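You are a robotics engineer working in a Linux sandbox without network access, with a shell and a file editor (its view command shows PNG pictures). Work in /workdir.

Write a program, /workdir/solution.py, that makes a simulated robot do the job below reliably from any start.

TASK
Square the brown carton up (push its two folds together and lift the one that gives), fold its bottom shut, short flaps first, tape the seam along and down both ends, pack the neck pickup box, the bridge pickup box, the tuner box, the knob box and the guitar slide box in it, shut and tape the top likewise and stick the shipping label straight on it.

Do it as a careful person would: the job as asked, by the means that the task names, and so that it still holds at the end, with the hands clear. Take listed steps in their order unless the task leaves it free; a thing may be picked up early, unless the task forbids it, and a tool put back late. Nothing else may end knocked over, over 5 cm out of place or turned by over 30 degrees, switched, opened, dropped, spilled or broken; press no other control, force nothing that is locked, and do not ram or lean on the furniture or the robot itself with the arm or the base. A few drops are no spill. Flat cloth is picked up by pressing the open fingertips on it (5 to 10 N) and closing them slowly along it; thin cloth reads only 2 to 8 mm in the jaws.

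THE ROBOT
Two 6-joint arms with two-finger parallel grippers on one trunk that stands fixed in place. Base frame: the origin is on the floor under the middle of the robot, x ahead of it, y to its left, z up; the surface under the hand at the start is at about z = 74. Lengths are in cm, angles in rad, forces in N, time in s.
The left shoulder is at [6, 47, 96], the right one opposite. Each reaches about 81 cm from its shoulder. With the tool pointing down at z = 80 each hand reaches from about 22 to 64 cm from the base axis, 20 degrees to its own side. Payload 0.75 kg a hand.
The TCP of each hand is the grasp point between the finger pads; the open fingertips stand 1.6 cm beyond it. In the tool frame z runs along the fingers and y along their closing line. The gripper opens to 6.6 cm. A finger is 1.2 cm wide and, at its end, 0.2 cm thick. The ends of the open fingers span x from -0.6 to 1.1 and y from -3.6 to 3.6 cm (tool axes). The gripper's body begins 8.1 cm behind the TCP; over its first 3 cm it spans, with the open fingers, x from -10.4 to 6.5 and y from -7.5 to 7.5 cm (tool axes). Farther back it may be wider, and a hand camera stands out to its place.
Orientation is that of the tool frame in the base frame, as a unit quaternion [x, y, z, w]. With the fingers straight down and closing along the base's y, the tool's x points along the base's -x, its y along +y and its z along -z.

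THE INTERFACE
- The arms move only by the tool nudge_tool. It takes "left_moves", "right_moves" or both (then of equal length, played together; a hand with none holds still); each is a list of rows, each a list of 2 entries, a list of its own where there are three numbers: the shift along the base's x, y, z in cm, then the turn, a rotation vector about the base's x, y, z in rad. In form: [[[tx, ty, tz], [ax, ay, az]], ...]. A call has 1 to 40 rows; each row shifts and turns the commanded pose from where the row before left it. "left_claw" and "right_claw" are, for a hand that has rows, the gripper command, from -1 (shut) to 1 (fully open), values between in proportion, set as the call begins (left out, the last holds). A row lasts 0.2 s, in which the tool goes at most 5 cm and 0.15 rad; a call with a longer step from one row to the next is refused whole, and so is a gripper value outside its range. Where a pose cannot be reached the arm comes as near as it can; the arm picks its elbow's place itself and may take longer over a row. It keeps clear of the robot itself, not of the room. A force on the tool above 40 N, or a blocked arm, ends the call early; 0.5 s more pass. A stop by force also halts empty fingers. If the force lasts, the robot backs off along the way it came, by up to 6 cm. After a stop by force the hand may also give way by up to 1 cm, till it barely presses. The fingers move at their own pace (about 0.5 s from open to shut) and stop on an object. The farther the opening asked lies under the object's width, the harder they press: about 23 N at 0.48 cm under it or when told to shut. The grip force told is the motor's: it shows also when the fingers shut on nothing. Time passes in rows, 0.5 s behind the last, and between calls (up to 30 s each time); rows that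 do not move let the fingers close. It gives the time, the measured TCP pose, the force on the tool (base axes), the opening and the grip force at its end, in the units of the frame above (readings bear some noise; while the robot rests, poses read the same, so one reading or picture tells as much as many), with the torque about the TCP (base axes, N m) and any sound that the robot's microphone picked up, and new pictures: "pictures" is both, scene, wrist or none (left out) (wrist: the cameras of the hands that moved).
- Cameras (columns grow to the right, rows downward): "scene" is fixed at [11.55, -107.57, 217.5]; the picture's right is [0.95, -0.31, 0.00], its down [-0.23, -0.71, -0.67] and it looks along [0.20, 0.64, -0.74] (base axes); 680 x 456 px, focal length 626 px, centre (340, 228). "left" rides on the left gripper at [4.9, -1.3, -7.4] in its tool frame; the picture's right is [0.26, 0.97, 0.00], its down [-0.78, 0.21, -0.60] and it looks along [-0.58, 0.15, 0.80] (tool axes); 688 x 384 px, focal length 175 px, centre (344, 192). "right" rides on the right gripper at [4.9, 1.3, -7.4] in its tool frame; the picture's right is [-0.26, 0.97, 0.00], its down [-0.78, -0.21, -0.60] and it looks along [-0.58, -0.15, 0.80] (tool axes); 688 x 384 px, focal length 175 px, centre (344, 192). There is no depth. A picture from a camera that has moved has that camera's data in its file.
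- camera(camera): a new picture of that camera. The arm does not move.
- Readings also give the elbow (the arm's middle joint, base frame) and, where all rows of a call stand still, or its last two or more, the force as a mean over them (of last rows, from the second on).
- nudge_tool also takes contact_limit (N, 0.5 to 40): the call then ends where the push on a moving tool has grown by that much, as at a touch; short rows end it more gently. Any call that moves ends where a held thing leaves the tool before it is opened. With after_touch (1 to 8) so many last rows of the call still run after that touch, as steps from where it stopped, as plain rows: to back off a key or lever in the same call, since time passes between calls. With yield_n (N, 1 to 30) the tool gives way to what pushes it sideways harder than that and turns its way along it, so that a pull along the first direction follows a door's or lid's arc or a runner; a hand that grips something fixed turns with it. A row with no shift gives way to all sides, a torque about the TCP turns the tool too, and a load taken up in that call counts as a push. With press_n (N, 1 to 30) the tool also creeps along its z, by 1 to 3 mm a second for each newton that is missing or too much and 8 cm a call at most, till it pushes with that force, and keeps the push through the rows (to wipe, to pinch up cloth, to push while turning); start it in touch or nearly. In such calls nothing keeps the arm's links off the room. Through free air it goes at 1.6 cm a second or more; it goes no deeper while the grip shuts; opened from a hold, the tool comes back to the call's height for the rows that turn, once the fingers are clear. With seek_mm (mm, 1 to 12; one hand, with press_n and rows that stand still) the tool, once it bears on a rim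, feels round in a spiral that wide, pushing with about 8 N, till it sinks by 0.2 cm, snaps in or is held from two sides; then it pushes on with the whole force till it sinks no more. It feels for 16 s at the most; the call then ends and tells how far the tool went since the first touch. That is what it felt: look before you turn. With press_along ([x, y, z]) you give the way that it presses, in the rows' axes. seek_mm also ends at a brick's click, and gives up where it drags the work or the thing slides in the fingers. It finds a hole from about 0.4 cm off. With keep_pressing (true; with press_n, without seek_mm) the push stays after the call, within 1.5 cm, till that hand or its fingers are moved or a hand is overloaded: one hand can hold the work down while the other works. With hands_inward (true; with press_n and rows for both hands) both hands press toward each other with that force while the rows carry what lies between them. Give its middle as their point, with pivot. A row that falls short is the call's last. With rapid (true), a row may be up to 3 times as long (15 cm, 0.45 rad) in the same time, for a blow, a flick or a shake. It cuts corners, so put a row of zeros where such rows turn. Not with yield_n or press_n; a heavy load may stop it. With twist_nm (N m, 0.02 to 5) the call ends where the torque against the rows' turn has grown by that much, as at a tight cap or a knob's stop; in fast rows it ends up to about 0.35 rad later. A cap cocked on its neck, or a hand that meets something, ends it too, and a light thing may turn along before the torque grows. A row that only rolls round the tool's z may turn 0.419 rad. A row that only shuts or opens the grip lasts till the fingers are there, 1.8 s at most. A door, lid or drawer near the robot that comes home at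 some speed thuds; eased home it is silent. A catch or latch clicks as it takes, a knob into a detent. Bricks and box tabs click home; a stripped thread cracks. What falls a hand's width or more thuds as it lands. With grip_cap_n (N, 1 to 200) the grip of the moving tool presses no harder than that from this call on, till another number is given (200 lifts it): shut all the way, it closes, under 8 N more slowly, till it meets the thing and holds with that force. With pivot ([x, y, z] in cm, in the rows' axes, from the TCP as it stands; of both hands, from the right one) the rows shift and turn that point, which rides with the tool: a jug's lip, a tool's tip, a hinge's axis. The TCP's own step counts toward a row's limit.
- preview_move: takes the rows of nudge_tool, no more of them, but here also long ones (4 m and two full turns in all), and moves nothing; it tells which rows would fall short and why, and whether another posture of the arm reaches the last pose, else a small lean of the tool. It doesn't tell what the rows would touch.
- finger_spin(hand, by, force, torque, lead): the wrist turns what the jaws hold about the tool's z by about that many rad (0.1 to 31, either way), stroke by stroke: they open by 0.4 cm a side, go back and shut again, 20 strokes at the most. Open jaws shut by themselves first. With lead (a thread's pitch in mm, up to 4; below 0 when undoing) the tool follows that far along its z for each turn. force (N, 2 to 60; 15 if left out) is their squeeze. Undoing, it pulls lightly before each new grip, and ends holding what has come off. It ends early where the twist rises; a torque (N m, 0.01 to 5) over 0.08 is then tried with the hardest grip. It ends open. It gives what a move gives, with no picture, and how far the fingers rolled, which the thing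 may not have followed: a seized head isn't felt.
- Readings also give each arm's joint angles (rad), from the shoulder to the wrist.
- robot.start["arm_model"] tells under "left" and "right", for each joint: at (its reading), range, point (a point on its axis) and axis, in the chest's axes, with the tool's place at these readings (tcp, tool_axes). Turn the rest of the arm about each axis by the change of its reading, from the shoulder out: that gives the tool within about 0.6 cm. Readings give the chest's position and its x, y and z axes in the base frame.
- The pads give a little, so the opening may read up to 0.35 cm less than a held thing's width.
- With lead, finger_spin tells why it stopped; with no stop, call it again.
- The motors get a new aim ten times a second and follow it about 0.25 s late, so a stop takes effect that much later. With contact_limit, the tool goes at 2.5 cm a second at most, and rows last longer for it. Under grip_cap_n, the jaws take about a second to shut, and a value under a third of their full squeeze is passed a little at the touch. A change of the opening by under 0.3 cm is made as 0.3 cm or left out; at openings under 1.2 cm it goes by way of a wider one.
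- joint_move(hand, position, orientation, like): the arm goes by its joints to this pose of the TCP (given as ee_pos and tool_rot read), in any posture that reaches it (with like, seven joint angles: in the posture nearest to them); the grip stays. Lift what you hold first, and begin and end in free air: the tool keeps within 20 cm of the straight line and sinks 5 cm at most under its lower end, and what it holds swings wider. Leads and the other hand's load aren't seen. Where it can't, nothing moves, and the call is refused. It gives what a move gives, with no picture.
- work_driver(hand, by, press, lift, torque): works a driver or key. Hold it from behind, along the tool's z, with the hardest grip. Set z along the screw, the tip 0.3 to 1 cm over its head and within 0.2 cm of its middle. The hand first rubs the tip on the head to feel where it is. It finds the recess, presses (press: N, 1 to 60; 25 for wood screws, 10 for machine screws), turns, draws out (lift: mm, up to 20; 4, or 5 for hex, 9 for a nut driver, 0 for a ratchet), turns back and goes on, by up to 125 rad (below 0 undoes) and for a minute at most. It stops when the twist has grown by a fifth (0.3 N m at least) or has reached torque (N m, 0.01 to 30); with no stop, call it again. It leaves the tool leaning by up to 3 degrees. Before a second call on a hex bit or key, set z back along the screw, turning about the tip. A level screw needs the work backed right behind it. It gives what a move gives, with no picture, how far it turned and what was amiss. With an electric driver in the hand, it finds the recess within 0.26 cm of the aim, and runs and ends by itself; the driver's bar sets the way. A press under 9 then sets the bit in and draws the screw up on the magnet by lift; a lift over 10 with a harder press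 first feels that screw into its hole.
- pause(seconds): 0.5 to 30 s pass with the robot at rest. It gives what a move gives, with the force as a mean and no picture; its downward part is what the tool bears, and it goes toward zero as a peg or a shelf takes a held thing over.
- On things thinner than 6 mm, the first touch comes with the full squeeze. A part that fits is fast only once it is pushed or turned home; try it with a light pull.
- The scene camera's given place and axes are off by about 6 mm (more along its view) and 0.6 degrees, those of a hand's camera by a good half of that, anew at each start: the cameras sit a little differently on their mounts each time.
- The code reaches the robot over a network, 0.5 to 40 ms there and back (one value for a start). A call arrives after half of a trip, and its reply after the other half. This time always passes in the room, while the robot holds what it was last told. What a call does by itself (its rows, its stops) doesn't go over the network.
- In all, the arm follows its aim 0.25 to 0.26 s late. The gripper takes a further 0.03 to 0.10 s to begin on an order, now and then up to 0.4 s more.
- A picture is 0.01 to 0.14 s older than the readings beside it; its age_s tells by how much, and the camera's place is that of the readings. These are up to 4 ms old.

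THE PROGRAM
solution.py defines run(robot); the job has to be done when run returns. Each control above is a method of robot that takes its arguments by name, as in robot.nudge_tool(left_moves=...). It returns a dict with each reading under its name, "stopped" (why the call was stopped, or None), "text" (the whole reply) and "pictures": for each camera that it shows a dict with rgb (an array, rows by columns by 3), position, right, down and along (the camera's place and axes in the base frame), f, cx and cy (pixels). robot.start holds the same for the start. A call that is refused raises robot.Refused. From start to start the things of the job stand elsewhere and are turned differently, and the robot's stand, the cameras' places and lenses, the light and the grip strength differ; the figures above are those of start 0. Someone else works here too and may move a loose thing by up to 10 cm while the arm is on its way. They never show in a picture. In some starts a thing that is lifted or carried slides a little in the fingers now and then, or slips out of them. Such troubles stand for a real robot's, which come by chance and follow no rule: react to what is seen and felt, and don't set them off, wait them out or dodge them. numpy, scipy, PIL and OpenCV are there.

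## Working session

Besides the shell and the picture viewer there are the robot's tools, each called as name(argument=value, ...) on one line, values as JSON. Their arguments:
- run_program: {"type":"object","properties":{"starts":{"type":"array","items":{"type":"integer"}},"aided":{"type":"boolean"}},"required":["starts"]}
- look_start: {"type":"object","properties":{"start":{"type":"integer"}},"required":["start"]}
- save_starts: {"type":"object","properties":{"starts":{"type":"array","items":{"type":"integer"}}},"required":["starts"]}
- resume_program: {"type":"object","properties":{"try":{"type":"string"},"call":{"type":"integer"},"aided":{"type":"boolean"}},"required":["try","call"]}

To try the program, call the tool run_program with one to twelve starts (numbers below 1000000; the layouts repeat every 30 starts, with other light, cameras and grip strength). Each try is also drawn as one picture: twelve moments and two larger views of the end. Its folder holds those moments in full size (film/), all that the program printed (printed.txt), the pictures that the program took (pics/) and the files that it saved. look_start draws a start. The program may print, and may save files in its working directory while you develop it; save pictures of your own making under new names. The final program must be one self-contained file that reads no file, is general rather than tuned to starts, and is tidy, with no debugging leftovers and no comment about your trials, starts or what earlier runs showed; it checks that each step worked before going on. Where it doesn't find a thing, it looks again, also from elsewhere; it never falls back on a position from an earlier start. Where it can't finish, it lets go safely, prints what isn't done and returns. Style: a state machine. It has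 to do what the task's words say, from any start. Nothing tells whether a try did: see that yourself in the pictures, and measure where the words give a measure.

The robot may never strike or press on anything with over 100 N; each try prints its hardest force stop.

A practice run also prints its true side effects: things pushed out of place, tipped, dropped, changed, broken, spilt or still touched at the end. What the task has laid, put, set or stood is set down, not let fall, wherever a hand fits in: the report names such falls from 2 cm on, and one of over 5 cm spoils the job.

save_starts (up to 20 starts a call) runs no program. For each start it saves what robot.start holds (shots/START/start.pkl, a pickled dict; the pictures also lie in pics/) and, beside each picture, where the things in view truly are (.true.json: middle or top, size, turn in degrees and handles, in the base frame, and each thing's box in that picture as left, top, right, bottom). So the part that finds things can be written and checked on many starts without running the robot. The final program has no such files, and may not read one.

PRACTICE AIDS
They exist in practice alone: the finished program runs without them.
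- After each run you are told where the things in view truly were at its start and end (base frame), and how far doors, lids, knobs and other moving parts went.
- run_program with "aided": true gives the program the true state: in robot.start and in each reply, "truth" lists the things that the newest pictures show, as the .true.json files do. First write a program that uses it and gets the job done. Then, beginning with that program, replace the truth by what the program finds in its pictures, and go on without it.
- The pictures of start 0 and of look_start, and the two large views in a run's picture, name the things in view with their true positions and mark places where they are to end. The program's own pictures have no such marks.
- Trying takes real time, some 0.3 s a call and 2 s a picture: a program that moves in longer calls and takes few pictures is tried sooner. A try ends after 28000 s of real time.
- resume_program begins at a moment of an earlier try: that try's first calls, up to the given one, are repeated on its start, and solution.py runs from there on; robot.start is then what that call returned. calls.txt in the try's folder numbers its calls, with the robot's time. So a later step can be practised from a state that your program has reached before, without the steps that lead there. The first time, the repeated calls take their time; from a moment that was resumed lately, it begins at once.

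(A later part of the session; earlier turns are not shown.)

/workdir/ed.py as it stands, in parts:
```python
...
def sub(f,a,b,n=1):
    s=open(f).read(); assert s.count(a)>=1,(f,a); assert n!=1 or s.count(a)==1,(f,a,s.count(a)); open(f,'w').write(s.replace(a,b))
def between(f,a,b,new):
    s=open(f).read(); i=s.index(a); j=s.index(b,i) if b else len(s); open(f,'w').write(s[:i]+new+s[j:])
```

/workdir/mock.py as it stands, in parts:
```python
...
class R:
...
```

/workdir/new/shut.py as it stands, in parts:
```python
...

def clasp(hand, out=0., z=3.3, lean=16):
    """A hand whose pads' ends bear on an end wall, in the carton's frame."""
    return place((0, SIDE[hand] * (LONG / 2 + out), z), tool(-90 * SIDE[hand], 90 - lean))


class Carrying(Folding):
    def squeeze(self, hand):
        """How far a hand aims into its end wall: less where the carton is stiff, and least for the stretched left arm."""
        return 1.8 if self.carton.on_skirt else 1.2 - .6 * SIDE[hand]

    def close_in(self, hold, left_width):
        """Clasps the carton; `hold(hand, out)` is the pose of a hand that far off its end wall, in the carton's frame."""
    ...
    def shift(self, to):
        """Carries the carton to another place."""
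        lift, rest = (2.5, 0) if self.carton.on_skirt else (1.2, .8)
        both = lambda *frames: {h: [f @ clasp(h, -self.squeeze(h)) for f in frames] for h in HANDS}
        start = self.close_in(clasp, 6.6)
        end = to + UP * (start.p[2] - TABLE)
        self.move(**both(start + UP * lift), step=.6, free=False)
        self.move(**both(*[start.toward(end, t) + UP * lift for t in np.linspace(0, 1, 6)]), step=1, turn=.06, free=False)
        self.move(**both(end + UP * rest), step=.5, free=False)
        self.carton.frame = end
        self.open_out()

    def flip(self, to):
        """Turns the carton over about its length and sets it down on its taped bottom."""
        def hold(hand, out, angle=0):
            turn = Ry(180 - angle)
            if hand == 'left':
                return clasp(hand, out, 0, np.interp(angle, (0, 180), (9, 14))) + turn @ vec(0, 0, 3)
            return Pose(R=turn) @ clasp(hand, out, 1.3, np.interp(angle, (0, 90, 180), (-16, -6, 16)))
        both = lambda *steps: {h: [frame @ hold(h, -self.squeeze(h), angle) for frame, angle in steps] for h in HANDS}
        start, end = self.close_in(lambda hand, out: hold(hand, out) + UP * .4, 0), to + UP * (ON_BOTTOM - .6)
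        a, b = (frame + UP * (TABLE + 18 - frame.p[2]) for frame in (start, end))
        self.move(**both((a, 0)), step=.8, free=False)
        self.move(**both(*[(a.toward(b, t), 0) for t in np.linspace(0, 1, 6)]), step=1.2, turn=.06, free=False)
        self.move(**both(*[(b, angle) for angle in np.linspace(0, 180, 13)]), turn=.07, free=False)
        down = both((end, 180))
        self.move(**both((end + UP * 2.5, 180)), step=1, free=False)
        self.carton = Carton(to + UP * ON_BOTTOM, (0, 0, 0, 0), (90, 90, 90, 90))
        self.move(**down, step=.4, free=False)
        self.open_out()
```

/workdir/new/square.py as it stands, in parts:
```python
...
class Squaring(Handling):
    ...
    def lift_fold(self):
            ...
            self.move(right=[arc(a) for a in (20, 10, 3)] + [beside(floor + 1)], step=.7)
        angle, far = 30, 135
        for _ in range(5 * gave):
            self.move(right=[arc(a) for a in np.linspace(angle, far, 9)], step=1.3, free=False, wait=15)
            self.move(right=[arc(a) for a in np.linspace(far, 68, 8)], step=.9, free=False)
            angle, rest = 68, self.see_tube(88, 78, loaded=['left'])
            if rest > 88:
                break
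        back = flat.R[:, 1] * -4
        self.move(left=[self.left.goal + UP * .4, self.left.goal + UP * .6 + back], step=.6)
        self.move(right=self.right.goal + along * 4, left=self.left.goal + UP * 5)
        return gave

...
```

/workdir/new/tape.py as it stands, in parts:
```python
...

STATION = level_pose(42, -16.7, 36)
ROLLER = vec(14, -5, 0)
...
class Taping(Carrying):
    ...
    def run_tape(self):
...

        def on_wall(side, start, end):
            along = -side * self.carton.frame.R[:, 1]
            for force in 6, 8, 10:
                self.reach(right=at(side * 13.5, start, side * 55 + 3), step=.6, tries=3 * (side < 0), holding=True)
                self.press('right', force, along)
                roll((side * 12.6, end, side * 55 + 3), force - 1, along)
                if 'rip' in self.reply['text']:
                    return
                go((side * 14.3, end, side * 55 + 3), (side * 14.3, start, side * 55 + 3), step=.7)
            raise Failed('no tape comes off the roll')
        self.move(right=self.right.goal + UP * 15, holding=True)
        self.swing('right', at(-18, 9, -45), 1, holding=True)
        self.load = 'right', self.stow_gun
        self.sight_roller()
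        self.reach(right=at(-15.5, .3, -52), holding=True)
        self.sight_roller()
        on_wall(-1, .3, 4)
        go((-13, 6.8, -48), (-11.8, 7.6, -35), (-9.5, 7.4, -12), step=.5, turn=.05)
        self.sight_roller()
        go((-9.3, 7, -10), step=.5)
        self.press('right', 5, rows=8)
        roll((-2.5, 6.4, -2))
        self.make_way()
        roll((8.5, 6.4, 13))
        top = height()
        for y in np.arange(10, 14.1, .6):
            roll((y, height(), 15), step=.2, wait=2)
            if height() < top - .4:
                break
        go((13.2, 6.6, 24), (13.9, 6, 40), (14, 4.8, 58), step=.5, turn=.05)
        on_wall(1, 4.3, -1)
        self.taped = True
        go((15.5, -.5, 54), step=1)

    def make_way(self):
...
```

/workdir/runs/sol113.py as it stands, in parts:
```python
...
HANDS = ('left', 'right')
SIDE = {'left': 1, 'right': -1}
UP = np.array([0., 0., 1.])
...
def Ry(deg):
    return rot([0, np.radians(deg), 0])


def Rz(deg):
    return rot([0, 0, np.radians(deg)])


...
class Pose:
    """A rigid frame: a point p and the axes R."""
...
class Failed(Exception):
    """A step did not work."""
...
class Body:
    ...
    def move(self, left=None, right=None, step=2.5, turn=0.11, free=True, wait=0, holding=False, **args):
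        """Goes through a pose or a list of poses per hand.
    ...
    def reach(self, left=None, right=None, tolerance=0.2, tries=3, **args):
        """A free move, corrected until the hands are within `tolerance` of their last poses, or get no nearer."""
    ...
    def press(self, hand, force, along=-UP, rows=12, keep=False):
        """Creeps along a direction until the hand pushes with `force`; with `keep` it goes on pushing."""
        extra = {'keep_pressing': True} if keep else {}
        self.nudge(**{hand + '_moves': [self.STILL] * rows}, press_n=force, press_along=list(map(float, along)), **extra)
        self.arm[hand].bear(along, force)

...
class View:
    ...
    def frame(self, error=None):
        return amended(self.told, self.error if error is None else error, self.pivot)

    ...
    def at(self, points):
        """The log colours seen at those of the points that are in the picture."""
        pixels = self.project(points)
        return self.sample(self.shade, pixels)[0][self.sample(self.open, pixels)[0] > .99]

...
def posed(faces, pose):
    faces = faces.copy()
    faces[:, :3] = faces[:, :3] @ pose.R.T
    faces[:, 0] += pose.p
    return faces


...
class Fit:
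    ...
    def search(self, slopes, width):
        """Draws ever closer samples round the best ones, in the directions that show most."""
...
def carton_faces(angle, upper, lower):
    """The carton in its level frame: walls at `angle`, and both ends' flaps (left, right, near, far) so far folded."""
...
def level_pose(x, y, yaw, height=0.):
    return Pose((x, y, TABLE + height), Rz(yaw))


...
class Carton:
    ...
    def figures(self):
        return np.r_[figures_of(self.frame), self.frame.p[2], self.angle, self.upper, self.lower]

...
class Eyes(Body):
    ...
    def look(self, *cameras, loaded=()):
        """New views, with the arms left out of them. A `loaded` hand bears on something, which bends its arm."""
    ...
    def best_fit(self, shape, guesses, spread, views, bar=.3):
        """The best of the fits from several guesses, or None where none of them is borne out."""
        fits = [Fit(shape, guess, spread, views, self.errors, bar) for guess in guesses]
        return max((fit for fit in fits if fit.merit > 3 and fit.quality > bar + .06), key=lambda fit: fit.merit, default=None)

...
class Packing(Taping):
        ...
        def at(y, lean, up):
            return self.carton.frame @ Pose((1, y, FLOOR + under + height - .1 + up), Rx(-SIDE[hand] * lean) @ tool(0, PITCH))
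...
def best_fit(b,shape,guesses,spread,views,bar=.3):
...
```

```bash
cd /workdir && sed -n 30,200p new/eyes.py && cat new/pack.py
```

```text
                self.tints[camera] = view.table_tint()
            view.balance(self.tints[camera])
            views.append(view)
        return views

    def best_fit(self, shape, guesses, spread, views, bar=.3):
        """The best of the fits from several guesses, or None where none of them is borne out."""
        fits = [Fit(shape, guess, spread, views, self.errors, bar) for guess in guesses]
        return max((fit for fit in fits if fit.merit > 3 and fit.quality > bar + .06), key=lambda fit: fit.merit, default=None)

    def learn(self, fit):
        """Corrects the arms and cameras by a clear sighting."""
        if fit.quality > .48:
            self.errors.learn(fit.views, *fit.lesson())
        for view in fit.views:
            view.error = self.errors.predict([view])[0]

    def pick_out(self, thing, views):
        """Finds a thing anywhere in the views, or more faintly where it was last; gives its pose, or None."""
        for view in views if self.carton else ():
            view.hide(self.carton.corners())
        last = [figures_of(thing.pose)] if thing.pose else []
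        fit = self.best_fit(thing.shape, thing.guesses(likely_places(views, *thing.search) + last), thing.spread, views)
        fit = fit or self.best_fit(thing.shape, thing.guesses(last), thing.spread, views, bar=.22)
        if fit:
            self.learn(fit)
            thing.adopt(fit.figures)
            return thing.pose

    def spot(self, thing, *cameras):
        """Where a thing is now, seen from where the hands are."""
        if not self.pick_out(thing, self.look(*cameras)):
            raise Failed('the %s is not to be seen' % thing.name)
        return thing.pose

    def rest(self, *hands, at=REST):
        """Takes hands up and out of the way."""
        hands = hands or HANDS
        for h in hands:
            if self.arm[h].aim[4] < 0:
                self.swing(h, REST[h], 1)
        self.travel(95, **{h: at[h] for h in hands})

    def find(self, thing, *hands):
        """Looks for a thing from where the hands are, then from other places with the free `hands`."""
        for vantage in [None] + VANTAGES:
            if vantage:
                self.rest(*hands, at=vantage)
            if self.pick_out(thing, self.look('scene', *hands)):
                return thing.pose
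        raise Failed('the %s is not to be found' % thing.name)

    def close_on(self, thing, hover, *hands):
        """Has the hands `hover` at a thing, and again if it turns out to have moved; gives its pose."""
        for _ in range(4):
            expected = thing.pose
            hover(expected)
            if not self.pick_out(thing, self.look('scene', *hands)):
                self.find(thing, *hands)
            elif np.linalg.norm(thing.pose.p - expected.p) < 1.5 and abs(wrap(thing.pose.yaw - expected.yaw, 180)) < 10:
                return thing.pose
        raise Failed('the %s keeps moving' % thing.name)

    def see_tube(self, *angles, loaded=()):
        """The angle of the lying carton's walls, looked for near the given ones."""
        guesses, views = [np.r_[figures_of(self.flat.pose), a] for a in angles], self.look(loaded=loaded)
        fit = self.best_fit(tube_faces, guesses, (1, 1, 3, 9), views) or self.best_fit(tube_faces, guesses, (4, 4, 12, 12), views)
        if not fit:
            raise Failed('the carton is not lying as it should')
        self.learn(fit)
        self.flat.adopt(fit.figures)
        self.flat.angle = max(2., fit.figures[3])
        return self.flat.angle

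    def see_wall(self):
        """Finds the wall on the left, where the table's white ends."""
        ys, score = np.arange(52, 90, .25), 0
        for view in self.look('scene', 'left'):
            shade = view.shades(np.stack(np.broadcast_arrays(np.arange(30., 76), ys[:, None], TABLE), -1))
            drop = shade[:-6] - shade[6:]
            score += np.nan_to_num(np.clip(3 * drop[..., 1] - 2 * drop[..., 2], -.1, .15) * (shade[:-6].mean(-1) > -.6)).mean(1)
        self.left.wall = ys[score.argmax() + 3] + 1

    def see_carton(self, *cameras, flaps=None, loaded=(), survey=False):
        """The frame of the upright carton, whose upper `flaps` are about as given. A `survey` tries all their angles."""
        carton, views = self.carton, self.look(*cameras, loaded=loaded)
        if flaps is not None:
            carton.upper = vec(*flaps)
        guess, spread = carton.figures(), carton.spread(1.3, 9)
        fit = self.best_fit(carton.shape, [guess], spread, views)
        if not fit or fit.quality < .5:
            places = likely_places(views, CARD, ringed(WIDE, LONG), carton.frame.p[2] + 3, BOTH_HALVES, np.arange(-60, 61, 15), 2)
            places += [guess[:3] + (0, 0, turn) for turn in (-20, -10, 0, 10, 20)]
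            fit = self.best_fit(carton.shape, [np.r_[p, guess[3:]] for p in places], carton.spread(2, 14), views)
        if fit and (survey or fit.quality < .5):
            fit = self.best_fit(carton.shape, [self.scan_flaps(fit)], carton.spread(.5, 5), views)
        if not fit:
            raise Failed('the carton is not to be seen')
        self.learn(fit)
        carton.adopt(fit.figures)
        self.views = views
        return carton.frame

    def scan_flaps(self, fit):
        """The figures of a fit, with each upper flap at the angle that the views bear out best."""
        fit.apply()
        figures = fit.figures.copy()
        for k in (7, 8, 5, 6):
            def merit(angle):
                evidence, count = support(Carton.shape(np.r_[figures[:k], angle, figures[k + 1:]]), fit.views, 3)
                return evidence - .45 * count - 4 * (angle != figures[k])
            figures[k] = max([figures[k], *range(-60, 96, 7)], key=merit)
        return figures

    def obstacles(self, *others):
        """The boxes that hold the robot's stand, the wall and everything on the table but the `others`."""
        boxes = [box for thing in [self.flat, self.gun, self.label] + self.items if thing not in others for box in thing.boxes()]
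        boxes += [STAND, (Pose((50, self.left.wall + 10, TABLE)), (200, 20, 200))]
        return boxes + ([(self.carton.frame, (29, 33, 22))] if self.carton else [])


# ---------------------------------------------------------------- packing and labelling

FLOOR = -4.5
LABEL_X = -3.6


def nip(y, z, lean, twist):
    """The left hand with its fingers closing upright, pointing along +y, `lean` degrees down and `twist` degrees aside."""
    return place((0, y, z), tool(90, 90 - lean, 90) @ Ry(twist))


class Packing(Taping):
    """`nipped` tells, while the left hand holds the label, its twist on it and the length that stands out of its fingers."""
    nipped = None

    def pack(self, item):
        self.pick(item)
        if self.grasp.R[2, 2] > -np.cos(np.radians(28)):
            self.set_down(item, self.free_spot(item, 22))
            self.pick(item)
        hand, (under, down, end), width, height = item.hand, item.berth, self.span(item), item.size[2]

        def at(y, lean, up):
            return self.carton.frame @ Pose((1, y, FLOOR + under + height - .1 + up), Rx(-SIDE[hand] * lean) @ tool(0, PITCH))
        above = at(SIDE[hand] * 3.5, 4, 15.5 - under)
        self.travel(93.5, **{hand: above}, holding=True)
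        self.see_carton('scene', hand)
        for down, end in (down, end), np.negative((down, end)):
            self.reach(**{hand: [at(*down, 8 - under), at(*down, 4.5 - under / 2)]}, holding=True)
            self.move(**{hand: [at(*down, 1), at(*end, 1)]}, step=.6, free=False, holding=True)
            self.press(hand, 5, rows=6)
            if self.arm[hand].width < width - 1.5:
                raise Slipped('the %s has left the fingers' % item.name)
            if self.carton.frame.local(self.arm[hand].pose.p)[2] < DEEP / 2 - .8:
                break
            self.move(**{hand: at(*end, 8 - under)}, holding=True)
        else:
            raise Failed('the %s does not go down into the carton' % item.name)
        self.grip(**{hand: width + .8})
        self.load = item.pose = None
        self.move(**{hand: [at(*end, 2.5), at(end[0] * .6, end[1], 8 - under), above]}, step=1.5)

    def plan_nip(self):
        """The least twist of the hand at the label that keeps the arm clear of the carton, the robot's stand and the wall."""
        def cost(twist):
            poses = [self.label.pose @ nip(*step, twist) for step in ((-4.1, 0, 12), (-9, .5, 12), (-13, 7, 12))]
            room = clearance(np.vstack([pose(HAND_POINTS) for pose in poses]), [(self.carton.frame, (WIDE, LONG, DEEP + .5)), STAND])
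            return abs(twist) / 10 + 3 * max(0, 2.5 - room) + 30 * max(0, .15 - min(map(self.left.margin, poses)))
        return min(range(-35, 36, 5), key=cost)

    def peel_label(self):
        """Draws the label off its feeder."""
        def hover(pose):
            self.swing('left', pose @ nip(-9, 6, 25, self.plan_nip()), -1, left_claw=claw(3))
            self.reach(left=pose @ nip(-8, .5, 12, self.plan_nip()))
        self.find(self.label, 'right')
        label, twist = self.close_on(self.label, hover, 'left'), self.plan_nip()
        self.move(left=label @ nip(-7, 0, 12, twist), step=.8)
        for edge in vec(4.15, 4.7, 5.1) + abs(twist) / 120:
            self.reach(left=label @ nip(-edge, 0, 12, twist), step=.8)
            self.grip(left=0, wait=6)
            if self.left.width < .25:
                break
            self.grip(left=3, wait=6)
        else:
            raise Failed('the fingers catch the feeder along with the label')
        for y, z, step in (1.4, .5, .4), (4.9, 2, .6), (8.9, 7, 1):
            self.move(left=label @ nip(-edge - y, z, 12, twist), step=step, free=False)
        self.nipped = twist, 5.7 + edge

    def stick_label(self):
        """Lays the label on the near long flap, free end first, and rubs it down."""
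        self.rest('right', at={'right': self.carton.frame @ from_end('right', 19, 14)})
        box, (twist, length) = self.see_carton('scene', 'right'), self.nipped
        hold = lambda y, z, turn=0: box @ Pose((LABEL_X, 0, 0), Rz(180)) @ nip(-y, z, 22, turn)
        arc = lambda angle: hold(length * np.cos(np.radians(angle)) - 5.7, 5.2 + length * np.sin(np.radians(angle)), twist)
        dab = lambda x, y, z=5.4: box @ place((LABEL_X + x, y, z), tool(75, 40))
        self.move(left=self.left.goal + UP * 4)
        self.swing('left', arc(38) + UP * 3, -1)
        self.reach(left=arc(38) + UP)
        box = self.see_carton()
        self.reach(left=arc(38) + UP)
        self.move(left=[arc(a) for a in (30, 18, 10, 4)], step=.6)
        self.travel(92, right=dab(0, -3, 7), right_claw=-1)
        self.press('right', 8, keep=True)
        self.nipped = None
        self.move(left=arc(4) + UP * .5, left_claw=claw(1.2), wait=5)
        self.move(left=arc(4) + UP * .6 + box.R[:, 1] * 4, step=.6)
        self.move(left=[hold(13.5, 7), hold(13.5, 3.3), hold(11.1, 3.3)], step=1, free=False)
        self.rub('right', dab(0, 5), 6, step=.5)
        for x in (-2.4, 2.4):
            self.move(right=[self.right.goal + UP * 1.2, dab(x, -4.8, 6.4)])
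            self.press('right', 6, rows=6)
            self.rub('right', dab(x, 5), 6, step=.7)
        self.move(right=[dab(0, 4, 8), dab(0, -10, 14)], left=[hold(14, 4), hold(15, 16)])

    def see_label(self):
        """The label's (x, y, yaw) on the carton, or None where it does not show there."""
        box = self.find_carton()
        body = self.carton.shape(self.carton.figures())
        shape = lambda f: np.vstack([body, posed(STICKER, box @ Pose((f[0], f[1], 5.5), Rz(f[2])))])
        fit = self.best_fit(shape, [vec(LABEL_X, 0, 0)], (1.5, 1.5, 8), self.views)
        if fit:
            spots = box(grid((-3, -5, 5.4), (3, 5, 5.4), (7, 11, 1)) @ Rz(fit.figures[2]).T + (*fit.figures[:2], 0))
            white = np.concatenate([likeness(view.at(spots), WHITE) > 0 for view in self.views])
            return fit.figures if white.sum() > .4 * len(white) else None
```

```bash
cd /workdir && cat new/see.py; cat b.sh; cat mock.py | head -60
```

```text
# ---------------------------------------------------------------- seeing

CAMERAS = HANDS + ('scene',)
NONE, CARD, ORANGE, YELLOW, RED, BLUE, GREEN, BLACK, WHITE = range(9)
# Per colour: the hue and its tolerance (degrees in the plane of log R/G and log B/G), and the least saturation.
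TINTS = np.array([(0, 1, 9), (-58, 20, .19), (-62, 22, .3), (-80, 16, .3), (-6, 26, .28), (139, 35, .17),
                  (-148, 35, .19), (0, 1, 9), (0, 1, 9)], np.float32)


def likeness(shade, colour):
    """From -1 to 1: how much the log colours look like `colour`; 0 where the dark robot may hide it."""
    r, b, light = shade[..., 0] - shade[..., 1], shade[..., 2] - shade[..., 1], shade.mean(-1)
    hue, width, least = np.moveaxis(TINTS[colour], -1, 0)
    saturation, off = np.hypot(r, b), np.abs(wrap(np.degrees(np.arctan2(b, r)) - hue))
    grey = np.clip((.26 - saturation) / .1, 0, 1) * np.clip((r + .16) / .07, 0, 1)
    dark = np.clip((-.62 - light) / .25, 0, 1) * grey
    like = np.clip(np.minimum((saturation / least - 1) * 3, (1 - off / width) * 4), -1, 1)
    like = np.where(like < 0, like * (1 - dark), like)
    like = np.where(colour == BLACK, 2 * np.clip((-.25 - light) / .35, 0, 1) * grey - 1, like)
    return np.where(colour == WHITE, 2 * np.clip((light + .5) / .3, 0, 1) * grey - 1, like)


class View:
    """A picture in log colours, with its camera's frame; `error` is how far that frame lies from the told one."""

    def __init__(self, picture, camera, arms):
        self.camera, self.arm, self.error = camera, arms.get(camera), np.zeros(6)
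        self.told = Pose(picture['position'], np.array([picture[k] for k in ('right', 'down', 'along')]).T)
        self.f, self.centre = picture['f'], vec(picture['cx'], picture['cy']) - .5
        self.shade = np.log(cv2.GaussianBlur(picture['rgb'].astype(np.float32), (0, 0), .6) + 8)
        self.open = np.ones(self.shade.shape[:2], np.float32)
        self.pivot, self.posture = vec(45, 0, TABLE), np.zeros(6)
        if self.arm:
            hand = self.arm.nominal(self.arm.q)
            self.pivot, self.posture = hand(TIP), self.arm.q
            for finger in self.arm.fingers():
                self.hide(hand(finger))

    def frame(self, error=None):
        return amended(self.told, self.error if error is None else error, self.pivot)

    def project(self, points, error=None):
        x = self.frame(error).local(points)
        return self.centre + self.f * x[..., :2] / np.maximum(x[..., 2:], .3)

    def hide(self, corners):
        """Leaves out of account what lies in line with a convex piece."""
        corners = corners[self.frame().local(corners)[:, 2] > 0]
        if len(corners) > 2:
            cv2.fillConvexPoly(self.open, cv2.convexHull(self.project(corners).clip(-5e3, 5e3).astype(np.int32)), 0)

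    def rays(self, pixels):
        return np.concatenate([(pixels - self.centre) / self.f, np.ones_like(pixels[..., :1])], -1) @ self.frame().R.T

    def sample(self, image, pixels):
        return cv2.remap(image, (pixels if pixels.ndim == 3 else pixels[None]).astype(np.float32), None, cv2.INTER_LINEAR)

    def at(self, points):
        """The log colours seen at those of the points that are in the picture."""
        pixels = self.project(points)
        return self.sample(self.shade, pixels)[0][self.sample(self.open, pixels)[0] > .99]

    def shades(self, points):
        """The log colours seen at a grid of points; NaN where they are hidden."""
        pixels = self.project(points)
        return np.where(self.sample(self.open, pixels)[..., None] > .99, self.sample(self.shade, pixels), np.nan)

    def table_tint(self):
        shades = self.at(grid((33, -40, TABLE), (66, 58, TABLE), (30, 60, 1)))
        light = shades.mean(1)
        white = np.median(shades[light >= np.percentile(light, 65)], 0)
        return white - white.mean()

    def balance(self, tint):
        """Makes the table's white zero."""
        self.shade -= tint + np.percentile(self.shade[::6, ::6].mean(2), 93)


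# A shape is an array of flat faces. A face is four rows: its middle, two half axes, and (colour, roundness, 0).

def face(middle, a, b, colour, round_=0):
    return np.array([[middle, a, b, (colour, round_, 0)]], float)


def block(middle, size, colour):
    half = np.diag(size) / 2
    return np.vstack([face(middle + s * half[i], half[i - 1], half[i - 2], colour) for i in range(3) for s in (-1, 1)])


def drum(x, y, radius, low, high, colour, sides=16):
    """An upright cylinder."""
    out = [vec(np.cos(a), np.sin(a), 0) * radius for a in np.arange(sides) * 2 * np.pi / sides]
    wall = [face(vec(x, y, (low + high) / 2) + (a + b) / 2, (a - b) / 2, UP * (high - low) / 2, colour)
            for a, b in zip(out, out[1:] + out[:1])]
    return np.vstack(wall + [face((x, y, z), (radius, 0, 0), (0, radius, 0), colour, 1) for z in (low, high)])


def posed(faces, pose):
    faces = faces.copy()
    faces[:, :3] = faces[:, :3] @ pose.R.T
    faces[:, 0] += pose.p
    return faces


def first_hits(faces, eye, rays, size=1.):
    """Per ray: the depth and the index of the first face that it meets (inf and -1 where there is none)."""
    duals = np.linalg.inv(np.stack([faces[:, 1], faces[:, 2], np.cross(faces[:, 1], faces[:, 2])], -1))
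    start, way = np.einsum('fij,fj->if', duals, eye - faces[:, 0]), (duals @ rays.T).T.transpose(1, 0, 2)
    depth = -start[2] / np.where(np.abs(way[2]) < 1e-9, 1e-9, way[2])
    a, b = np.abs(start[0] + depth * way[0]), np.abs(start[1] + depth * way[1])
    depth = np.where((np.where(faces[:, 3, 1] > 0, np.hypot(a, b), np.maximum(a, b)) < size) & (depth > 0), depth, np.inf)
    return depth.min(1), np.where(np.isfinite(depth.min(1)), depth.argmin(1), -1)


class Outline:
    """Points on those edges of a shape that show in a view, each with its normal and the colours beside it."""

    def __init__(self, faces, view):
        eye, spots = view.frame(), []
        spacing = np.clip(np.linalg.norm(faces[:, 0] - eye.p, axis=1).min() * 4 / view.f, .3, 1.2)
        for i, (_, a, b, (_, round_, _)) in enumerate(faces):
            n, m = (int(2 * np.linalg.norm(v) / spacing) + 1 for v in (a, b))
            if round_:
                t = np.arange(3 * n) * 2 * np.pi / (3 * n)
                spots.append(np.c_[t * 0 + i, np.cos(t), np.sin(t), -np.sin(t), np.cos(t)])
                continue
            for side in (-1, 1):
                s, t = (np.arange(n) + .5) * 2 / n - 1, (np.arange(m) + .5) * 2 / m - 1
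                spots += [np.outer(s, (0, 1, 0, 0, 0)) + (i, 0, side, 1, 0), np.outer(t, (0, 0, 1, 0, 0)) + (i, side, 0, 0, 1)]
        self.spots = np.vstack(spots)
        points = self.points(faces)
        pixels, depth = view.project(points), eye.local(points)[:, 2]
        keep = np.flatnonzero((depth > 2.5) & (np.abs(pixels - view.centre) < view.centre + 25).all(1))
        keep = keep[first_hits(faces, eye.p, view.rays(pixels[keep]), .99)[0] > depth[keep] - .35]
        self.spots, points, pixels, depth = self.spots[keep], points[keep], pixels[keep], depth[keep]
        owner = faces[self.spots[:, 0].astype(int)]
        run = view.project(points + .01 * (owner[:, 1] * self.spots[:, 3:4] + owner[:, 2] * self.spots[:, 4:5])) - pixels
        normals = run[:, ::-1] * (1, -1) / (np.linalg.norm(run, axis=1, keepdims=True) + 1e-9)
        beside = np.maximum(1.5, .22 * view.f / depth)[:, None] * normals
        (near, one), (far, other) = (first_hits(faces, eye.p, view.rays(pixels + s * beside)) for s in (-1, 1))
        facing = np.cross(faces[:, 1], faces[:, 2])
        facing /= np.linalg.norm(facing, axis=1, keepdims=True)
        colours = np.where(np.c_[one, other] < 0, NONE, faces[np.c_[one, other], 3, 0]).astype(int)
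        step = np.abs(np.minimum(near, 1e4) - np.minimum(far, 1e4)) > 2
        shows = (one != other) & ((colours[:, 0] != colours[:, 1]) | step | (np.abs((facing[one] * facing[other]).sum(1)) < .87))
        keep = np.flatnonzero(shows)
        keep = keep[np.unique(np.c_[pixels // 4, np.abs(normals[:, 0]) > .7][keep], axis=0, return_index=True)[1]]
        self.spots, self.pixels, self.normals, self.colours = self.spots[keep], pixels[keep], normals[keep], colours[keep]
        self.noise = np.hypot(.6, .1 * view.f / depth[keep])
        edges = np.c_[self.spots[:, 0], np.round(self.spots[:, 3:]), np.trunc(self.spots[:, 1:3])]
        _, edge, points_on = np.unique(edges, axis=0, return_inverse=True, return_counts=True)
        self.share = np.minimum(.5, 3 / points_on[edge.ravel()])

    def points(self, faces):
        owner = faces[self.spots[:, 0].astype(int)]
        return owner[:, 0] + owner[:, 1] * self.spots[:, 1:2] + owner[:, 2] * self.spots[:, 2:3]

    def evidence(self, view, reach):
        """Per point and per pixel of shift along its normal: how well the picture shows that edge, and if it can."""
        if not len(self.pixels):
            return np.zeros((2, 0, 2 * reach + 1), np.float32)
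        line = self.pixels[:, None] + self.normals[:, None] * np.arange(-reach - 5, reach + 6)[:, None]
        aside = self.normals[:, None, ::-1] * (1.5, -1.5)
        shade = sum(view.sample(view.shade, line + s * aside) for s in (-1, 0, 1)) / 3
        slope = np.linalg.norm(shade[:, 6:-4] - shade[:, 4:-6], axis=2)
        edge = slope ** 2 / (slope ** 2 + .01) * (slope / (maximum_filter1d(slope, 7, 1) + 1e-6)) ** 2
        sides = []
        for colour in self.colours.T:
            like = uniform_filter1d(likeness(shade, colour[:, None]), 3, 1) * (colour[:, None] != NONE)
            sides.append((like[:, 2:-8], like[:, 8:-2]))
        (a, b), (c, d) = sides
        contrast = (a - b + d - c) / 2 / (self.colours != NONE).sum(1, keepdims=True)
        score = np.where(self.colours[:, :1] == self.colours[:, 1:], .7 * edge * np.maximum(0, np.minimum(a, b)),
                         np.maximum(contrast, -.2) * (.4 + .6 * edge))
        clear = minimum_filter1d(view.sample(view.open, line), 7, 1)[:, 5:-5] > .99
        return np.array([np.where(clear, score, .15), clear], np.float32)


def support(faces, views, reach=1):
    """The summed evidence for a shape where it is, and the number of its edge points in sight."""
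    found = [Outline(faces, view).evidence(view, reach) for view in views]
    return sum((e[0] * e[1]).max(1).sum() for e in found), sum(e[1, :, reach].sum() for e in found)


class Fit:
    """The most likely figures of `shape(figures)` near a guess, fitted along with the errors of the views.

    Edge points add to its merit where their evidence is above the `bar`.
    """

    def __init__(self, shape, guess, spread, views, errors, bar):
        self.shape, self.views, self.n = shape, views, len(guess)
        mean, self.slack = errors.predict(views)
        self.free = np.flatnonzero(spread)
        self.prior, self.spread = np.r_[guess, mean], np.asarray(spread, float)[self.free]
        self.scale = block_diag(np.diag(self.spread), np.linalg.cholesky(self.slack))
        self.z, self.rng = np.zeros(len(self.scale)), np.random.default_rng(0)
        self.information, self.pull = np.zeros((len(self.z),) * 2), np.zeros(len(self.z))
        for width in 1, .35, .15, 0, 0:
            slopes = self.linearise()
            if len(slopes) < 5:
                break
            if width:
                self.search(slopes @ self.scale, width)
            else:
                self.refine(slopes)
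        self.apply()
        evidence, self.count = support(shape(self.figures), views)
        self.quality = evidence / (self.count + 8)
        self.merit = .4 * (evidence - bar * self.count) - self.z @ self.z / 2

    def apply(self):
        x = self.prior.copy()
        x[np.r_[self.free, self.n:len(x)].astype(int)] += self.scale @ self.z
        self.figures = x[:self.n]
        for view, error in zip(self.views, x[self.n:].reshape(-1, 6)):
            view.error = error

    def linearise(self):
        """Per edge point and unknown: the pixels by which the point moves along its normal."""
        self.apply()
        faces = self.shape(self.figures)
        others = [self.shape(self.figures + .01 * (np.arange(self.n) == k)) for k in self.free]
        self.outlines, by_figures, by_errors = [Outline(faces, view) for view in self.views], [], []
        for view, outline in zip(self.views, self.outlines):
            points = outline.points(faces)
            moved = [view.project(outline.points(other)) for other in others]
            moved += [view.project(points, view.error + .01 * e) for e in np.eye(6)]
            slopes = ((np.array(moved) - outline.pixels) * outline.normals).sum(2).T / .01
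            by_figures.append(slopes[:, :-6])
            by_errors.append(slopes[:, -6:])
        return np.hstack([np.vstack(by_figures), block_diag(*by_errors)])

    def evidence(self, reach):
        return np.hstack([outline.evidence(view, reach) for view, outline in zip(self.views, self.outlines)])

    def search(self, slopes, width):
        """Draws ever closer samples round the best ones, in the directions that show most."""
        strength, ways = np.linalg.eigh(slopes.T @ slopes)
        ways = ways[:, -max(1, min(14, (strength * width ** 2 > 40).sum())):]
        slopes, n = (slopes @ ways).astype(np.float32), ways.shape[1]
        at, mean, scatter = self.z @ ways, np.zeros(n), np.eye(n) * width ** 2
        reach = int(np.clip(2.5 * width * np.percentile(np.linalg.norm(slopes, axis=1), 80), 5, 70))
        table = np.pad(self.evidence(reach)[0], ((0, 0), (1, 1)))
        starts = np.arange(len(table)) * table.shape[1]
        for _ in range(5 + n // 2):
            blur = np.median(np.sqrt(((slopes @ scatter) * slopes).sum(1))) / 3
            soft = gaussian_filter1d(maximum_filter1d(table, 1 + 2 * int(blur / 2), 1), max(blur / 2, .5), 1).ravel()
            tries = self.rng.multivariate_normal(mean, scatter, 150 + 40 * n, method='cholesky')
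            shifts = np.clip(tries.astype(np.float32) @ slopes.T + reach + 1.5, 0, 2 * reach + 2)
            merit = .4 * soft[starts + shifts.astype(int)].sum(1) - ((at + tries) ** 2).sum(1) / 2
            best = tries[np.argsort(-merit)[:len(tries) // 9]]
            scatter = .3 * scatter + .7 * (best - mean).T @ (best - mean) / len(best) + 1e-8 * np.eye(n)
            mean = best.mean(0)
        self.z = self.z + ways @ mean

    def refine(self, slopes):
        """A step of least squares towards the nearest edges in the pictures."""
        score, clear = self.evidence(5)
        rows, k = np.arange(len(score)), (score * (1 - np.linspace(-1, 1, 11) ** 2 / 2))[:, 1:-1].argmax(1) + 1
        a, peak, b = (score[rows, k + i] for i in (-1, 0, 1))
        shift = k - 5 + np.clip((a - b) / 2 / np.minimum(a - 2 * peak + b, -1e-3), -.5, .5)
        noise = np.concatenate([outline.noise for outline in self.outlines])
        share = np.concatenate([outline.share for outline in self.outlines])
        trust, scaled, step = np.clip((peak - .3) / .4, 0, 1) * clear[rows, k] * share / noise ** 2, slopes @ self.scale, 0 * self.z
        for _ in range(3):
            weight = trust / (1 + ((shift - scaled @ step) / (1.5 * noise)) ** 2)
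            step = np.linalg.solve(scaled.T * weight @ scaled + np.eye(len(step)), scaled.T * weight @ shift - self.z)
        self.information, self.pull = slopes.T * weight @ slopes, slopes.T * weight @ (shift + scaled @ self.z)
        self.z = self.z + step

    def lesson(self):
        """What the fit tells of the views' errors alone: the information and its pull from their prior."""
        n = len(self.free)
        own = self.information[:n, :n] + np.diag(self.spread ** -2)
        carry = self.information[n:, :n] @ np.linalg.inv(own)
        return self.information[n:, n:] - carry @ self.information[:n, n:], self.pull[n:] - carry @ self.pull[:n]


class Errors:
    """What the sightings have shown of the errors of arms and cameras: a Gaussian process over the postures."""
    JOINTS, DRIFT = vec(.75, .3, .3, 1.8, 1.1, 1.9), vec(.4, .35, .3, .6, .6, .6)
    MOUNT = {'scene': vec(.45, .45, .8, .45, .45, .45), 'left': vec(.2, .2, .3, .3, .3, .3), 'right': vec(.2, .2, .3, .3, .3, .3)}
    NOISE = vec(.08, .08, .08, .15, .15, .15)

    def __init__(self, arms):
        self.arms, self.weights, self.known = arms, np.zeros(0), np.zeros((0, 0))
        self.sites = np.zeros(0, int), np.zeros((0, 6)), np.zeros((0, 36))

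    def site(self, view):
        """The view's camera and posture, and how its error follows from the fixed errors of joints and mount."""
        k, R, lever = CAMERAS.index(view.camera), view.told.R, view.pivot - view.told.p
        basis = np.zeros((6, 3, 12))
        basis[:, k, 6:] = np.block([[R, np.cross(np.radians(R.T), lever).T], [0 * R, R]]) * self.MOUNT[view.camera]
        if view.arm:
            basis[:, k, :6] = view.arm.jacobian(view.posture) * self.JOINTS
        return np.array([k]), view.posture[None], basis.reshape(6, 36)

    def kernel(self, a, b):
        alike = (a[0][:, None] == b[0]) * (b[0] < 2) * kinship(a[1], b[1])
        return a[2] @ b[2].T + np.kron(alike, np.diag(self.DRIFT ** 2))

    def predict(self, views):
        """The mean and the covariance of the views' errors."""
        sites = [np.concatenate(part) for part in zip(*[view.site for view in views])]
        link = self.kernel(self.sites, sites)
        noise = np.concatenate([self.NOISE * view.unrest for view in views])
        return link.T @ self.weights, self.kernel(sites, sites) - link.T @ self.known @ link + np.diag(noise ** 2)

    def learn(self, views, information, pull):
        sites = [np.concatenate(part) for part in zip(*[view.site for view in views])]
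        n, damping = len(pull), np.linalg.inv(np.eye(len(pull)) + information @ self.predict(views)[1])
        gain = np.vstack([-self.known @ self.kernel(self.sites, sites), np.eye(n)])
        self.weights = np.pad(self.weights, (0, n)) + gain @ damping @ pull
        self.known = np.pad(self.known, (0, n)) + gain @ (damping @ information) @ gain.T
        self.sites = cameras, postures, basis = [np.concatenate(part) for part in zip(self.sites, sites)]
        for k, arm in enumerate(self.arms.values()):
            arm.offsets = np.radians(self.JOINTS * (basis.T @ self.weights)[12 * k:12 * k + 6])
            arm.postures, arm.drifts = postures[cameras == k], self.weights.reshape(-1, 6)[cameras == k] * self.DRIFT ** 2


def likely_places(views, colour, patches, height, area, yaws, count=3):
    """The best few (x, y, yaw) for a level pattern, found by laying it over a map of the area in each view.

    The pattern is made of rectangles (x, y, length, width, weight), the later ones over the earlier.
    """
    cell, patches = .5, np.array(patches, float)
    cells = np.stack(np.meshgrid(*[np.arange(lo - 8, hi + 8, cell) for lo, hi in zip(*area)], [height], indexing='ij'), -1)[:, :, 0]
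    n = int(np.hypot(*(np.abs(patches[:, :2]) + patches[:, 2:4] / 2).max(0)) / cell) + 1
    offsets, stencils = np.stack(np.mgrid[-n:n + 1, -n:n + 1], -1) * cell, []
    for yaw in yaws:
        within = (np.abs((offsets @ Rz(yaw)[:2, :2])[:, :, None] - patches[:, :2]) < patches[:, 2:4] / 2).all(3)
        owner = (within * np.arange(1, len(patches) + 1)).max(2)
        stencils.append(sum(weight * (owner == i + 1) / (owner == i + 1).sum() for i, weight in enumerate(patches[:, 4])))
    scores, sight = 0, .3
    for view in views:
        pixels = view.project(cells)
        seen = view.sample(view.open, pixels) * (view.frame().local(cells)[..., 2] > 1)
        like = (seen * (likeness(view.sample(view.shade, pixels), colour) + 1) / 2).astype(np.float32)
        like = cv2.morphologyEx(like, cv2.MORPH_CLOSE, np.ones((3, 3))) if colour == BLACK else np.maximum(0, 2 * like - 1)
        like += (1 - seen) * cv2.blur(like, (n, n)) / (cv2.blur(seen, (n, n)) + .05)
        scores += np.array([cv2.dilate(cv2.filter2D(like, -1, stencil), np.ones((3, 3))) for stencil in stencils])
        sight += cv2.blur(seen, (n, n))
    best, turns, places = cv2.blur(scores.max(0) / sight, (3, 3)), scores.argmax(0), []
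    best *= ((cells[..., :2] > area[0]) & (cells[..., :2] < area[1])).all(2)
    while len(places) < count and best.max() > .15:
        at = np.unravel_index(best.argmax(), best.shape)
        places.append(np.r_[cells[at][:2], yaws[turns[at]]])
        best[np.linalg.norm(cells - cells[at], axis=2) < 4] = -1
    return places


def ringed(length, width, x=0., y=0.):
    """The pattern of a rectangle that stands out from what is round it."""
    return [(x, y, length + 5, width + 5, -1), (x, y, length + 1, width + 1, 0), (x, y, length, width, 1)]


def carton_faces(angle, upper, lower):
    """The carton in its level frame: walls at `angle`, and both ends' flaps (left, right, near, far) so far folded."""
    s, c = np.sin(np.radians(angle)), np.cos(np.radians(angle))
    short, long = vec(s, -c, 0), vec(0, 1, 0)
    walls = [(long * 11.15 + (.15 * c, 0, 0), short, vec(c, s, 0)), (-long * 11.15 - (.15 * c, 0, 0), short, -vec(c, s, 0)),
             (-short * 8.15 - (.15 * c, 0, 0), long, vec(-1, 0, 0)), (short * 8.15 + (.15 * c, 0, 0), long, vec(1, 0, 0))]
    faces = []
    for i, (middle, along, out) in enumerate(walls):
        wall, flap, hinge = (8.27, 7.8, 4.75) if i < 2 else (11.27, 11.1, 5.1)
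        faces.append((middle + out * .12, along * wall, UP * hinge, (CARD, 0, 0)))
        for end, fold in ((UP, np.radians(upper[i])), (-UP, np.radians(lower[i]))):
            run, rise = end * np.cos(fold) - out * np.sin(fold), out * np.cos(fold) + end * np.sin(fold)
            faces.append((middle + end * (hinge - .05) + rise * .12 + run * 4, along * flap, run * 4, (CARD, 0, 0)))
    return np.array(faces, float)
#!/bin/bash
# b.sh final | b.sh [STOP_STATE [GIVEUP [RUN START CALL]]]
cd /workdir; cat new/{core,see,things,eyes,handle,square,shut,tape,pack,job}.py > solution.py
if [ "$1" != final ]; then
echo "STOP='${1:-done}'; GIVEUP=${2:-4}" >> solution.py
if [ -n "$3" ]; then python3 - >> solution.py <<E
import pickle,zlib,base64
D=pickle.load(open('runs/$3_start$4/data.pkl','rb')); S=D['states'][$5]
print('RESUME=%r'%base64.b64encode(zlib.compress(pickle.dumps((S,D['lessons'][:S['lessons']])))))
E
fi
cat new/dev.py >> solution.py; [ -n "$X" ] && cat $X >> solution.py
fi
python3 -m py_compile solution.py
"""kinematic stand-in for the robot: catches python errors and unreachable poses"""
import sys,os,pickle,runpy,numpy as np,json,copy
from scipy.spatial.transform import Rotation as Rot
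s=int(sys.argv[1]) if len(sys.argv)>1 else 0
st=pickle.load(open(f'/workdir/shots/{s}/start.pkl','rb'))
from tab import things
if len(sys.argv)>2: st['right_ee_pos']=[35,-15,92]
os.chdir('/workdir'); TR=things(s); TR.setdefault('red tape gun',dict(name='red tape gun',centre=[50,-22,76.9],yaw=0,tilt=0,size=[30.7,12.5,5.8],handles=[[40,-24,76]])); TR=list(TR.values())
os.makedirs(f'/tmp/mock{s}',exist_ok=True); os.chdir(f'/tmp/mock{s}')
sys.path.insert(0,'/workdir'); import geo,kin
for h in ('left','right'):
    e=os.environ.get(h[0].upper()+'Q')
    if e:
        A=geo.Arm(h); q=np.array(eval(e)); P=A.forward(q); st[h+'_ee_pos']=P.p.tolist(); st[h+'_tool_rot']=Rot.from_matrix(P.R).as_quat().tolist(); st[h+'_joint angles']=np.insert(q*A.signs,2,0).tolist()
G=runpy.run_path('/workdir/solution.py',init_globals={'MOCK':True})
W=set()
def warn(n,h,k,*a):
    if (n,h,k) not in W: W.add((n,h,k)); import traceback; print('mock:',k,h,[f'{f.name}:{f.lineno}' for f in traceback.extract_stack() if 'solution' in f.filename and f.lineno<N['DEVLINE'] and f.name not in N['SKIP']][-2:],*a)
N=G['run'].__globals__
class FakeFit:
    def __init__(s,shape,guess,spread,views,errors,bar): s.figures=np.array(guess,float); s.quality=.45; s.merit=9; s.count=99; s.z=np.zeros(1); s.views=[]; shape(s.figures)
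    def apply(s): pass
def places(t):
    if t.pose: return [N['figures_of'](t.pose)]
    if t.name=='flat carton': K=N['true_box']({x['name']:x for x in TR})[0]; p=K(-8.15,0,0); return [(p[0],p[1],N['heading'](K.R[:,0]))]
    x=[x for x in TR if x['name'].endswith(t.name)][0]; return [np.array((*x['centre'][:2],x['yaw']))]
N['Fit']=FakeFit; _po=N['Eyes'].pick_out
def pick_out(b,t,v):
    if not t.pose: t.pose=N['level_pose'](*places(t)[0],t.height)
    return _po(b,t,v)
N['Eyes'].pick_out=pick_out; N['Packing'].see_label=lambda b:np.zeros(3); N['likely_places']=lambda *a,**k:[]; N['Eyes'].scan_flaps=lambda b,f:f.figures
_sc=N['Eyes'].see_carton
def see_carton(b,*c,flaps=None,**k):
    b.views=b.look()
    if flaps is not None: b.carton.upper=np.array(flaps,float)
    if flaps==(88,88,49,49) and 'OFF' in os.environ: b.carton.frame=b.carton.frame@N['Pose'](eval(os.environ['OFF'])[:2]+(0,),N['Rz'](eval(os.environ['OFF'])[2]))
    return b.carton.frame
N['Eyes'].see_carton=see_carton; N['Eyes'].see_tube=lambda b,*a,**k:max(a)+1
N['Body'].clamp=lambda b,h,lo,hi,w:b.grip(**{h:(lo+hi)/2})
if 'HOOK' in os.environ: exec(open(os.environ['HOOK']).read())
N['SETUP']=lambda b:N.__setitem__('_JOB',b)
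import traceback
def TRAVEL(): return any(f.name in('swing','travel') for f in traceback.extract_stack())
class R:
    class Refused(Exception): pass
    def __init__(s):
        s.o=dict(st); s.o['truth']=TR; s.start=dict(s.o); s.n=0; s.q={}
    def nudge_tool(s,**k):
        n=0; seq={h:[geo.Pose(s.o[h+'_ee_pos'],Rot.from_quat(s.o[h+'_tool_rot']).as_matrix())] for h in ('left','right')}
        for h in ('left','right'):
            if h+'_claw' in k: s.o[h+'_grip_width']=(k[h+'_claw']+1)*3.3
            if h+'_moves' not in k: continue
            p=np.array(s.o[h+'_ee_pos']);M=Rot.from_quat(s.o[h+'_tool_rot']); n=len(k[h+'_moves']); assert 0<n<=40
            for t,a in k[h+'_moves']:
                assert np.linalg.norm(t)<=5 and np.linalg.norm(a)<=.15,('row',h,t,a)
                p=p+t;M=Rot.from_rotvec(a)*M
                P=geo.Pose(p,M.as_matrix()); seq[h].append(P); A=geo.Arm(h); w=s.o[h+'_grip_width']; q0=s.q.get(h,np.delete(s.o[h+'_joint angles'],2)*A.signs); q=A.joints(P,q0)
                if q is None: warn(s.n,h,'reach',p); continue
                s.q[h]=q
                if min((q-A.LOW).min(),(A.HIGH-q).min())<.08 or q[2]<.42: warn(s.n,h,'limit',p,q)
```

```bash
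cd /workdir && cp -r new new_113 && cat > e114.py <<'EOF'
from ed import *
sub('tape.py',"STATION = level_pose(42, -16.7, 36)","STATION = level_pose(41, -17, 39)")
between('tape.py',"        def on_wall(side, start, end):","        self.move(right=self.right.goal + UP * 15","""        def on_wall(side, start, end, lean):
            along = -side * self.carton.frame.R[:, 1]
            for force in 6, 8, 10:
                self.reach(right=at(side * 13.5, start, lean), step=.6, tries=3 * (side < 0), holding=True)
                self.press('right', force, along, rows=16)
                roll((side * 12.6, end, lean), force - .5, along)
                if re.search(r'heard:.*\\brip', self.reply['text']):
                    return
                go((side * 14.3, end, lean), (side * 14.3, start, lean), step=.7)
            raise Failed('no tape comes off the roll')
""")
sub('tape.py',"on_wall(-1, .3, 4)","on_wall(-1, .3, 4, -52)")
sub('tape.py',"""        go((13.2, 6.6, 24), (13.9, 6, 40), (14, 4.8, 58), step=.5, turn=.05)
        on_wall(1, 4.3, -1)
        self.taped = True
        go((15.5, -.5, 54), step=1)
""","""        go((13.2, 6.6, 24), (13.9, 6.2, 42), (14, 5.4, 68), step=.5, turn=.05)
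        on_wall(1, 5, 0, 68)
        self.taped = True
        go((14.8, .5, 56), step=.6)
""")
sub('shut.py',"1.2 - .6 * SIDE[hand]","1.05 - .45 * SIDE[hand]")
sub('shut.py',"""        lift, rest = (2.5, 0) if self.carton.on_skirt else (1.2, .8)
        both = lambda *frames: {h: [f @ clasp(h, -self.squeeze(h)) for f in frames] for h in HANDS}
        start = self.close_in(clasp, 6.6)
""","""        lift, rest, z = (2.5, 0, 2) if self.carton.on_skirt else (1.2, .8, 3.3)
        both = lambda *frames: {h: [f @ clasp(h, -self.squeeze(h), z) for f in frames] for h in HANDS}
        start = self.close_in(lambda hand, out: clasp(hand, out, z), 6.6)
""")
sub('shut.py',"def clasp(hand, out=0., z=3.3, lean=16):","def clasp(hand, out, z, lean=16):")
sub('shut.py',"""    def flip(self, to):
""","""    def see_lag(self, frame):
        \"\"\"By how many degrees the carton lags behind the hands, which would have it stand on its bottom in this frame.\"\"\"
        faces = carton_faces(90, (0, 0, 0, 0), (90, 90, 90, 90))
        shape = lambda f: posed(faces, Pose(f[:3], Rz(f[3]) @ Ry(f[4])))
        fit = self.best_fit(shape, [np.r_[frame.p, frame.yaw, lag] for lag in (5, 25, 45)], (1.5, 1, 1, 3, 9), self.look(loaded=HANDS))
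        return fit.figures[4] if fit else 20

    def flip(self, to):
""")
sub('shut.py',"""        down = both((end, 180))
        self.move(**both((end + UP * 2.5, 180)), step=1, free=False)
""","""        turned = 180 + np.clip(self.see_lag(b), 0, 30)
        self.move(**both((b, turned)), turn=.07, free=False)
        down = both((end, turned))
        self.move(**both((end + UP * 2.5, turned)), step=1, free=False)
""")
sub('square.py',"""        back = flat.R[:, 1] * -4
        self.move(left=[self.left.goal + UP * .4, self.left.goal + UP * .6 + back], step=.6)
""","""        self.move(left=[self.left.goal + UP * 1.3, self.left.goal + UP * 1.3 - flat.R[:, 1] * 5.5], step=.5)
""")
EOF
python3 e114.py && ./b.sh done 3 && for s in 18 2 20; do python3 mock.py $s 2>&1 | cut -c1-170 | tail -12; echo; done
```

```text
mock: near flat carton right ['pin_flat:1314', 'close_on:1045'] [52.6 -4.3 77.2] -0.1
mock: near table right ['pin_flat:1314', 'close_on:1045'] [52.6 -4.3 77.2]
square_up: the fingertips did not get between the layers
mock: near carton left ['fold_flaps:1948', 'fold_shorts:1431'] [ 44.7  11.8 102.8] 1.1
mock: near carton right ['fold_flaps:1948', 'fold_shorts:1431'] [ 44.7 -11.8 102.8] 1.1
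mock: limit right ['shift:1567', 'open_out:1555'] [ 51.1 -29.7 101.8] [ 0.   0.9  0.8  1.2  2.1 -1.9]
mock: limit right ['tape_seam:1699', 'rest:1030'] [ 51.8 -29.8 102.8] [ 0.   0.9  0.7  1.2  2.2 -1.8]
mock: near tape gun right ['close_on:1045', 'hover:1128'] [ 47.6 -61.2  80.7] 1.3
tape_bottom: no tape comes off the roll
tape_bottom: no tape comes off the roll
END tape_bottom {'square_up': 1, 'tape_bottom': 2}
mock ok 226 calls 499 s

mock: near flat carton right ['pin_flat:1314', 'close_on:1045'] [52.6 -4.3 76.9] -0.5
mock: near table right ['pin_flat:1314', 'close_on:1045'] [52.6 -4.3 76.9]
square_up: the fingertips did not get between the layers
mock: near carton left ['fold_flaps:1948', 'fold_shorts:1431'] [ 44.7  11.8 102.8] 1.1
mock: near carton right ['fold_flaps:1948', 'fold_shorts:1431'] [ 44.7 -11.8 102.8] 1.1
mock: limit right ['shift:1567', 'open_out:1555'] [ 51.1 -29.7 101.8] [ 0.   0.9  0.8  1.2  2.1 -1.9]
mock: limit right ['tape_seam:1699', 'rest:1030'] [ 51.8 -29.8 102.8] [ 0.   0.9  0.7  1.2  2.2 -1.8]
mock: near tape gun right ['close_on:1045', 'hover:1128'] [ 47.6 -61.2  80.7] 1.3
tape_bottom: no tape comes off the roll
tape_bottom: no tape comes off the roll
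END tape_bottom {'square_up': 1, 'tape_bottom': 2}
mock ok 208 calls 476 s

mock: near flat carton right ['pin_flat:1314', 'close_on:1045'] [52.5 -4.3 76.8] -0.6
mock: near table right ['pin_flat:1314', 'close_on:1045'] [52.5 -4.3 76.8]
square_up: the fingertips did not get between the layers
mock: near carton left ['fold_flaps:1948', 'fold_shorts:1431'] [ 44.7  11.8 102.8] 1.1
mock: near carton right ['fold_flaps:1948', 'fold_shorts:1431'] [ 44.7 -11.8 102.8] 1.1
mock: limit right ['shift:1567', 'open_out:1555'] [ 51.1 -29.7 101.8] [ 0.   0.9  0.8  1.2  2.1 -1.9]
mock: limit right ['tape_seam:1699', 'rest:1030'] [ 51.8 -29.8 102.8] [ 0.   0.9  0.7  1.2  2.2 -1.8]
mock: near tape gun right ['close_on:1045', 'hover:1128'] [ 47.6 -61.2  80.7] 1.3
tape_bottom: no tape comes off the roll
tape_bottom: no tape comes off the roll
END tape_bottom {'square_up': 1, 'tape_bottom': 2}
mock ok 208 calls 478 s
```

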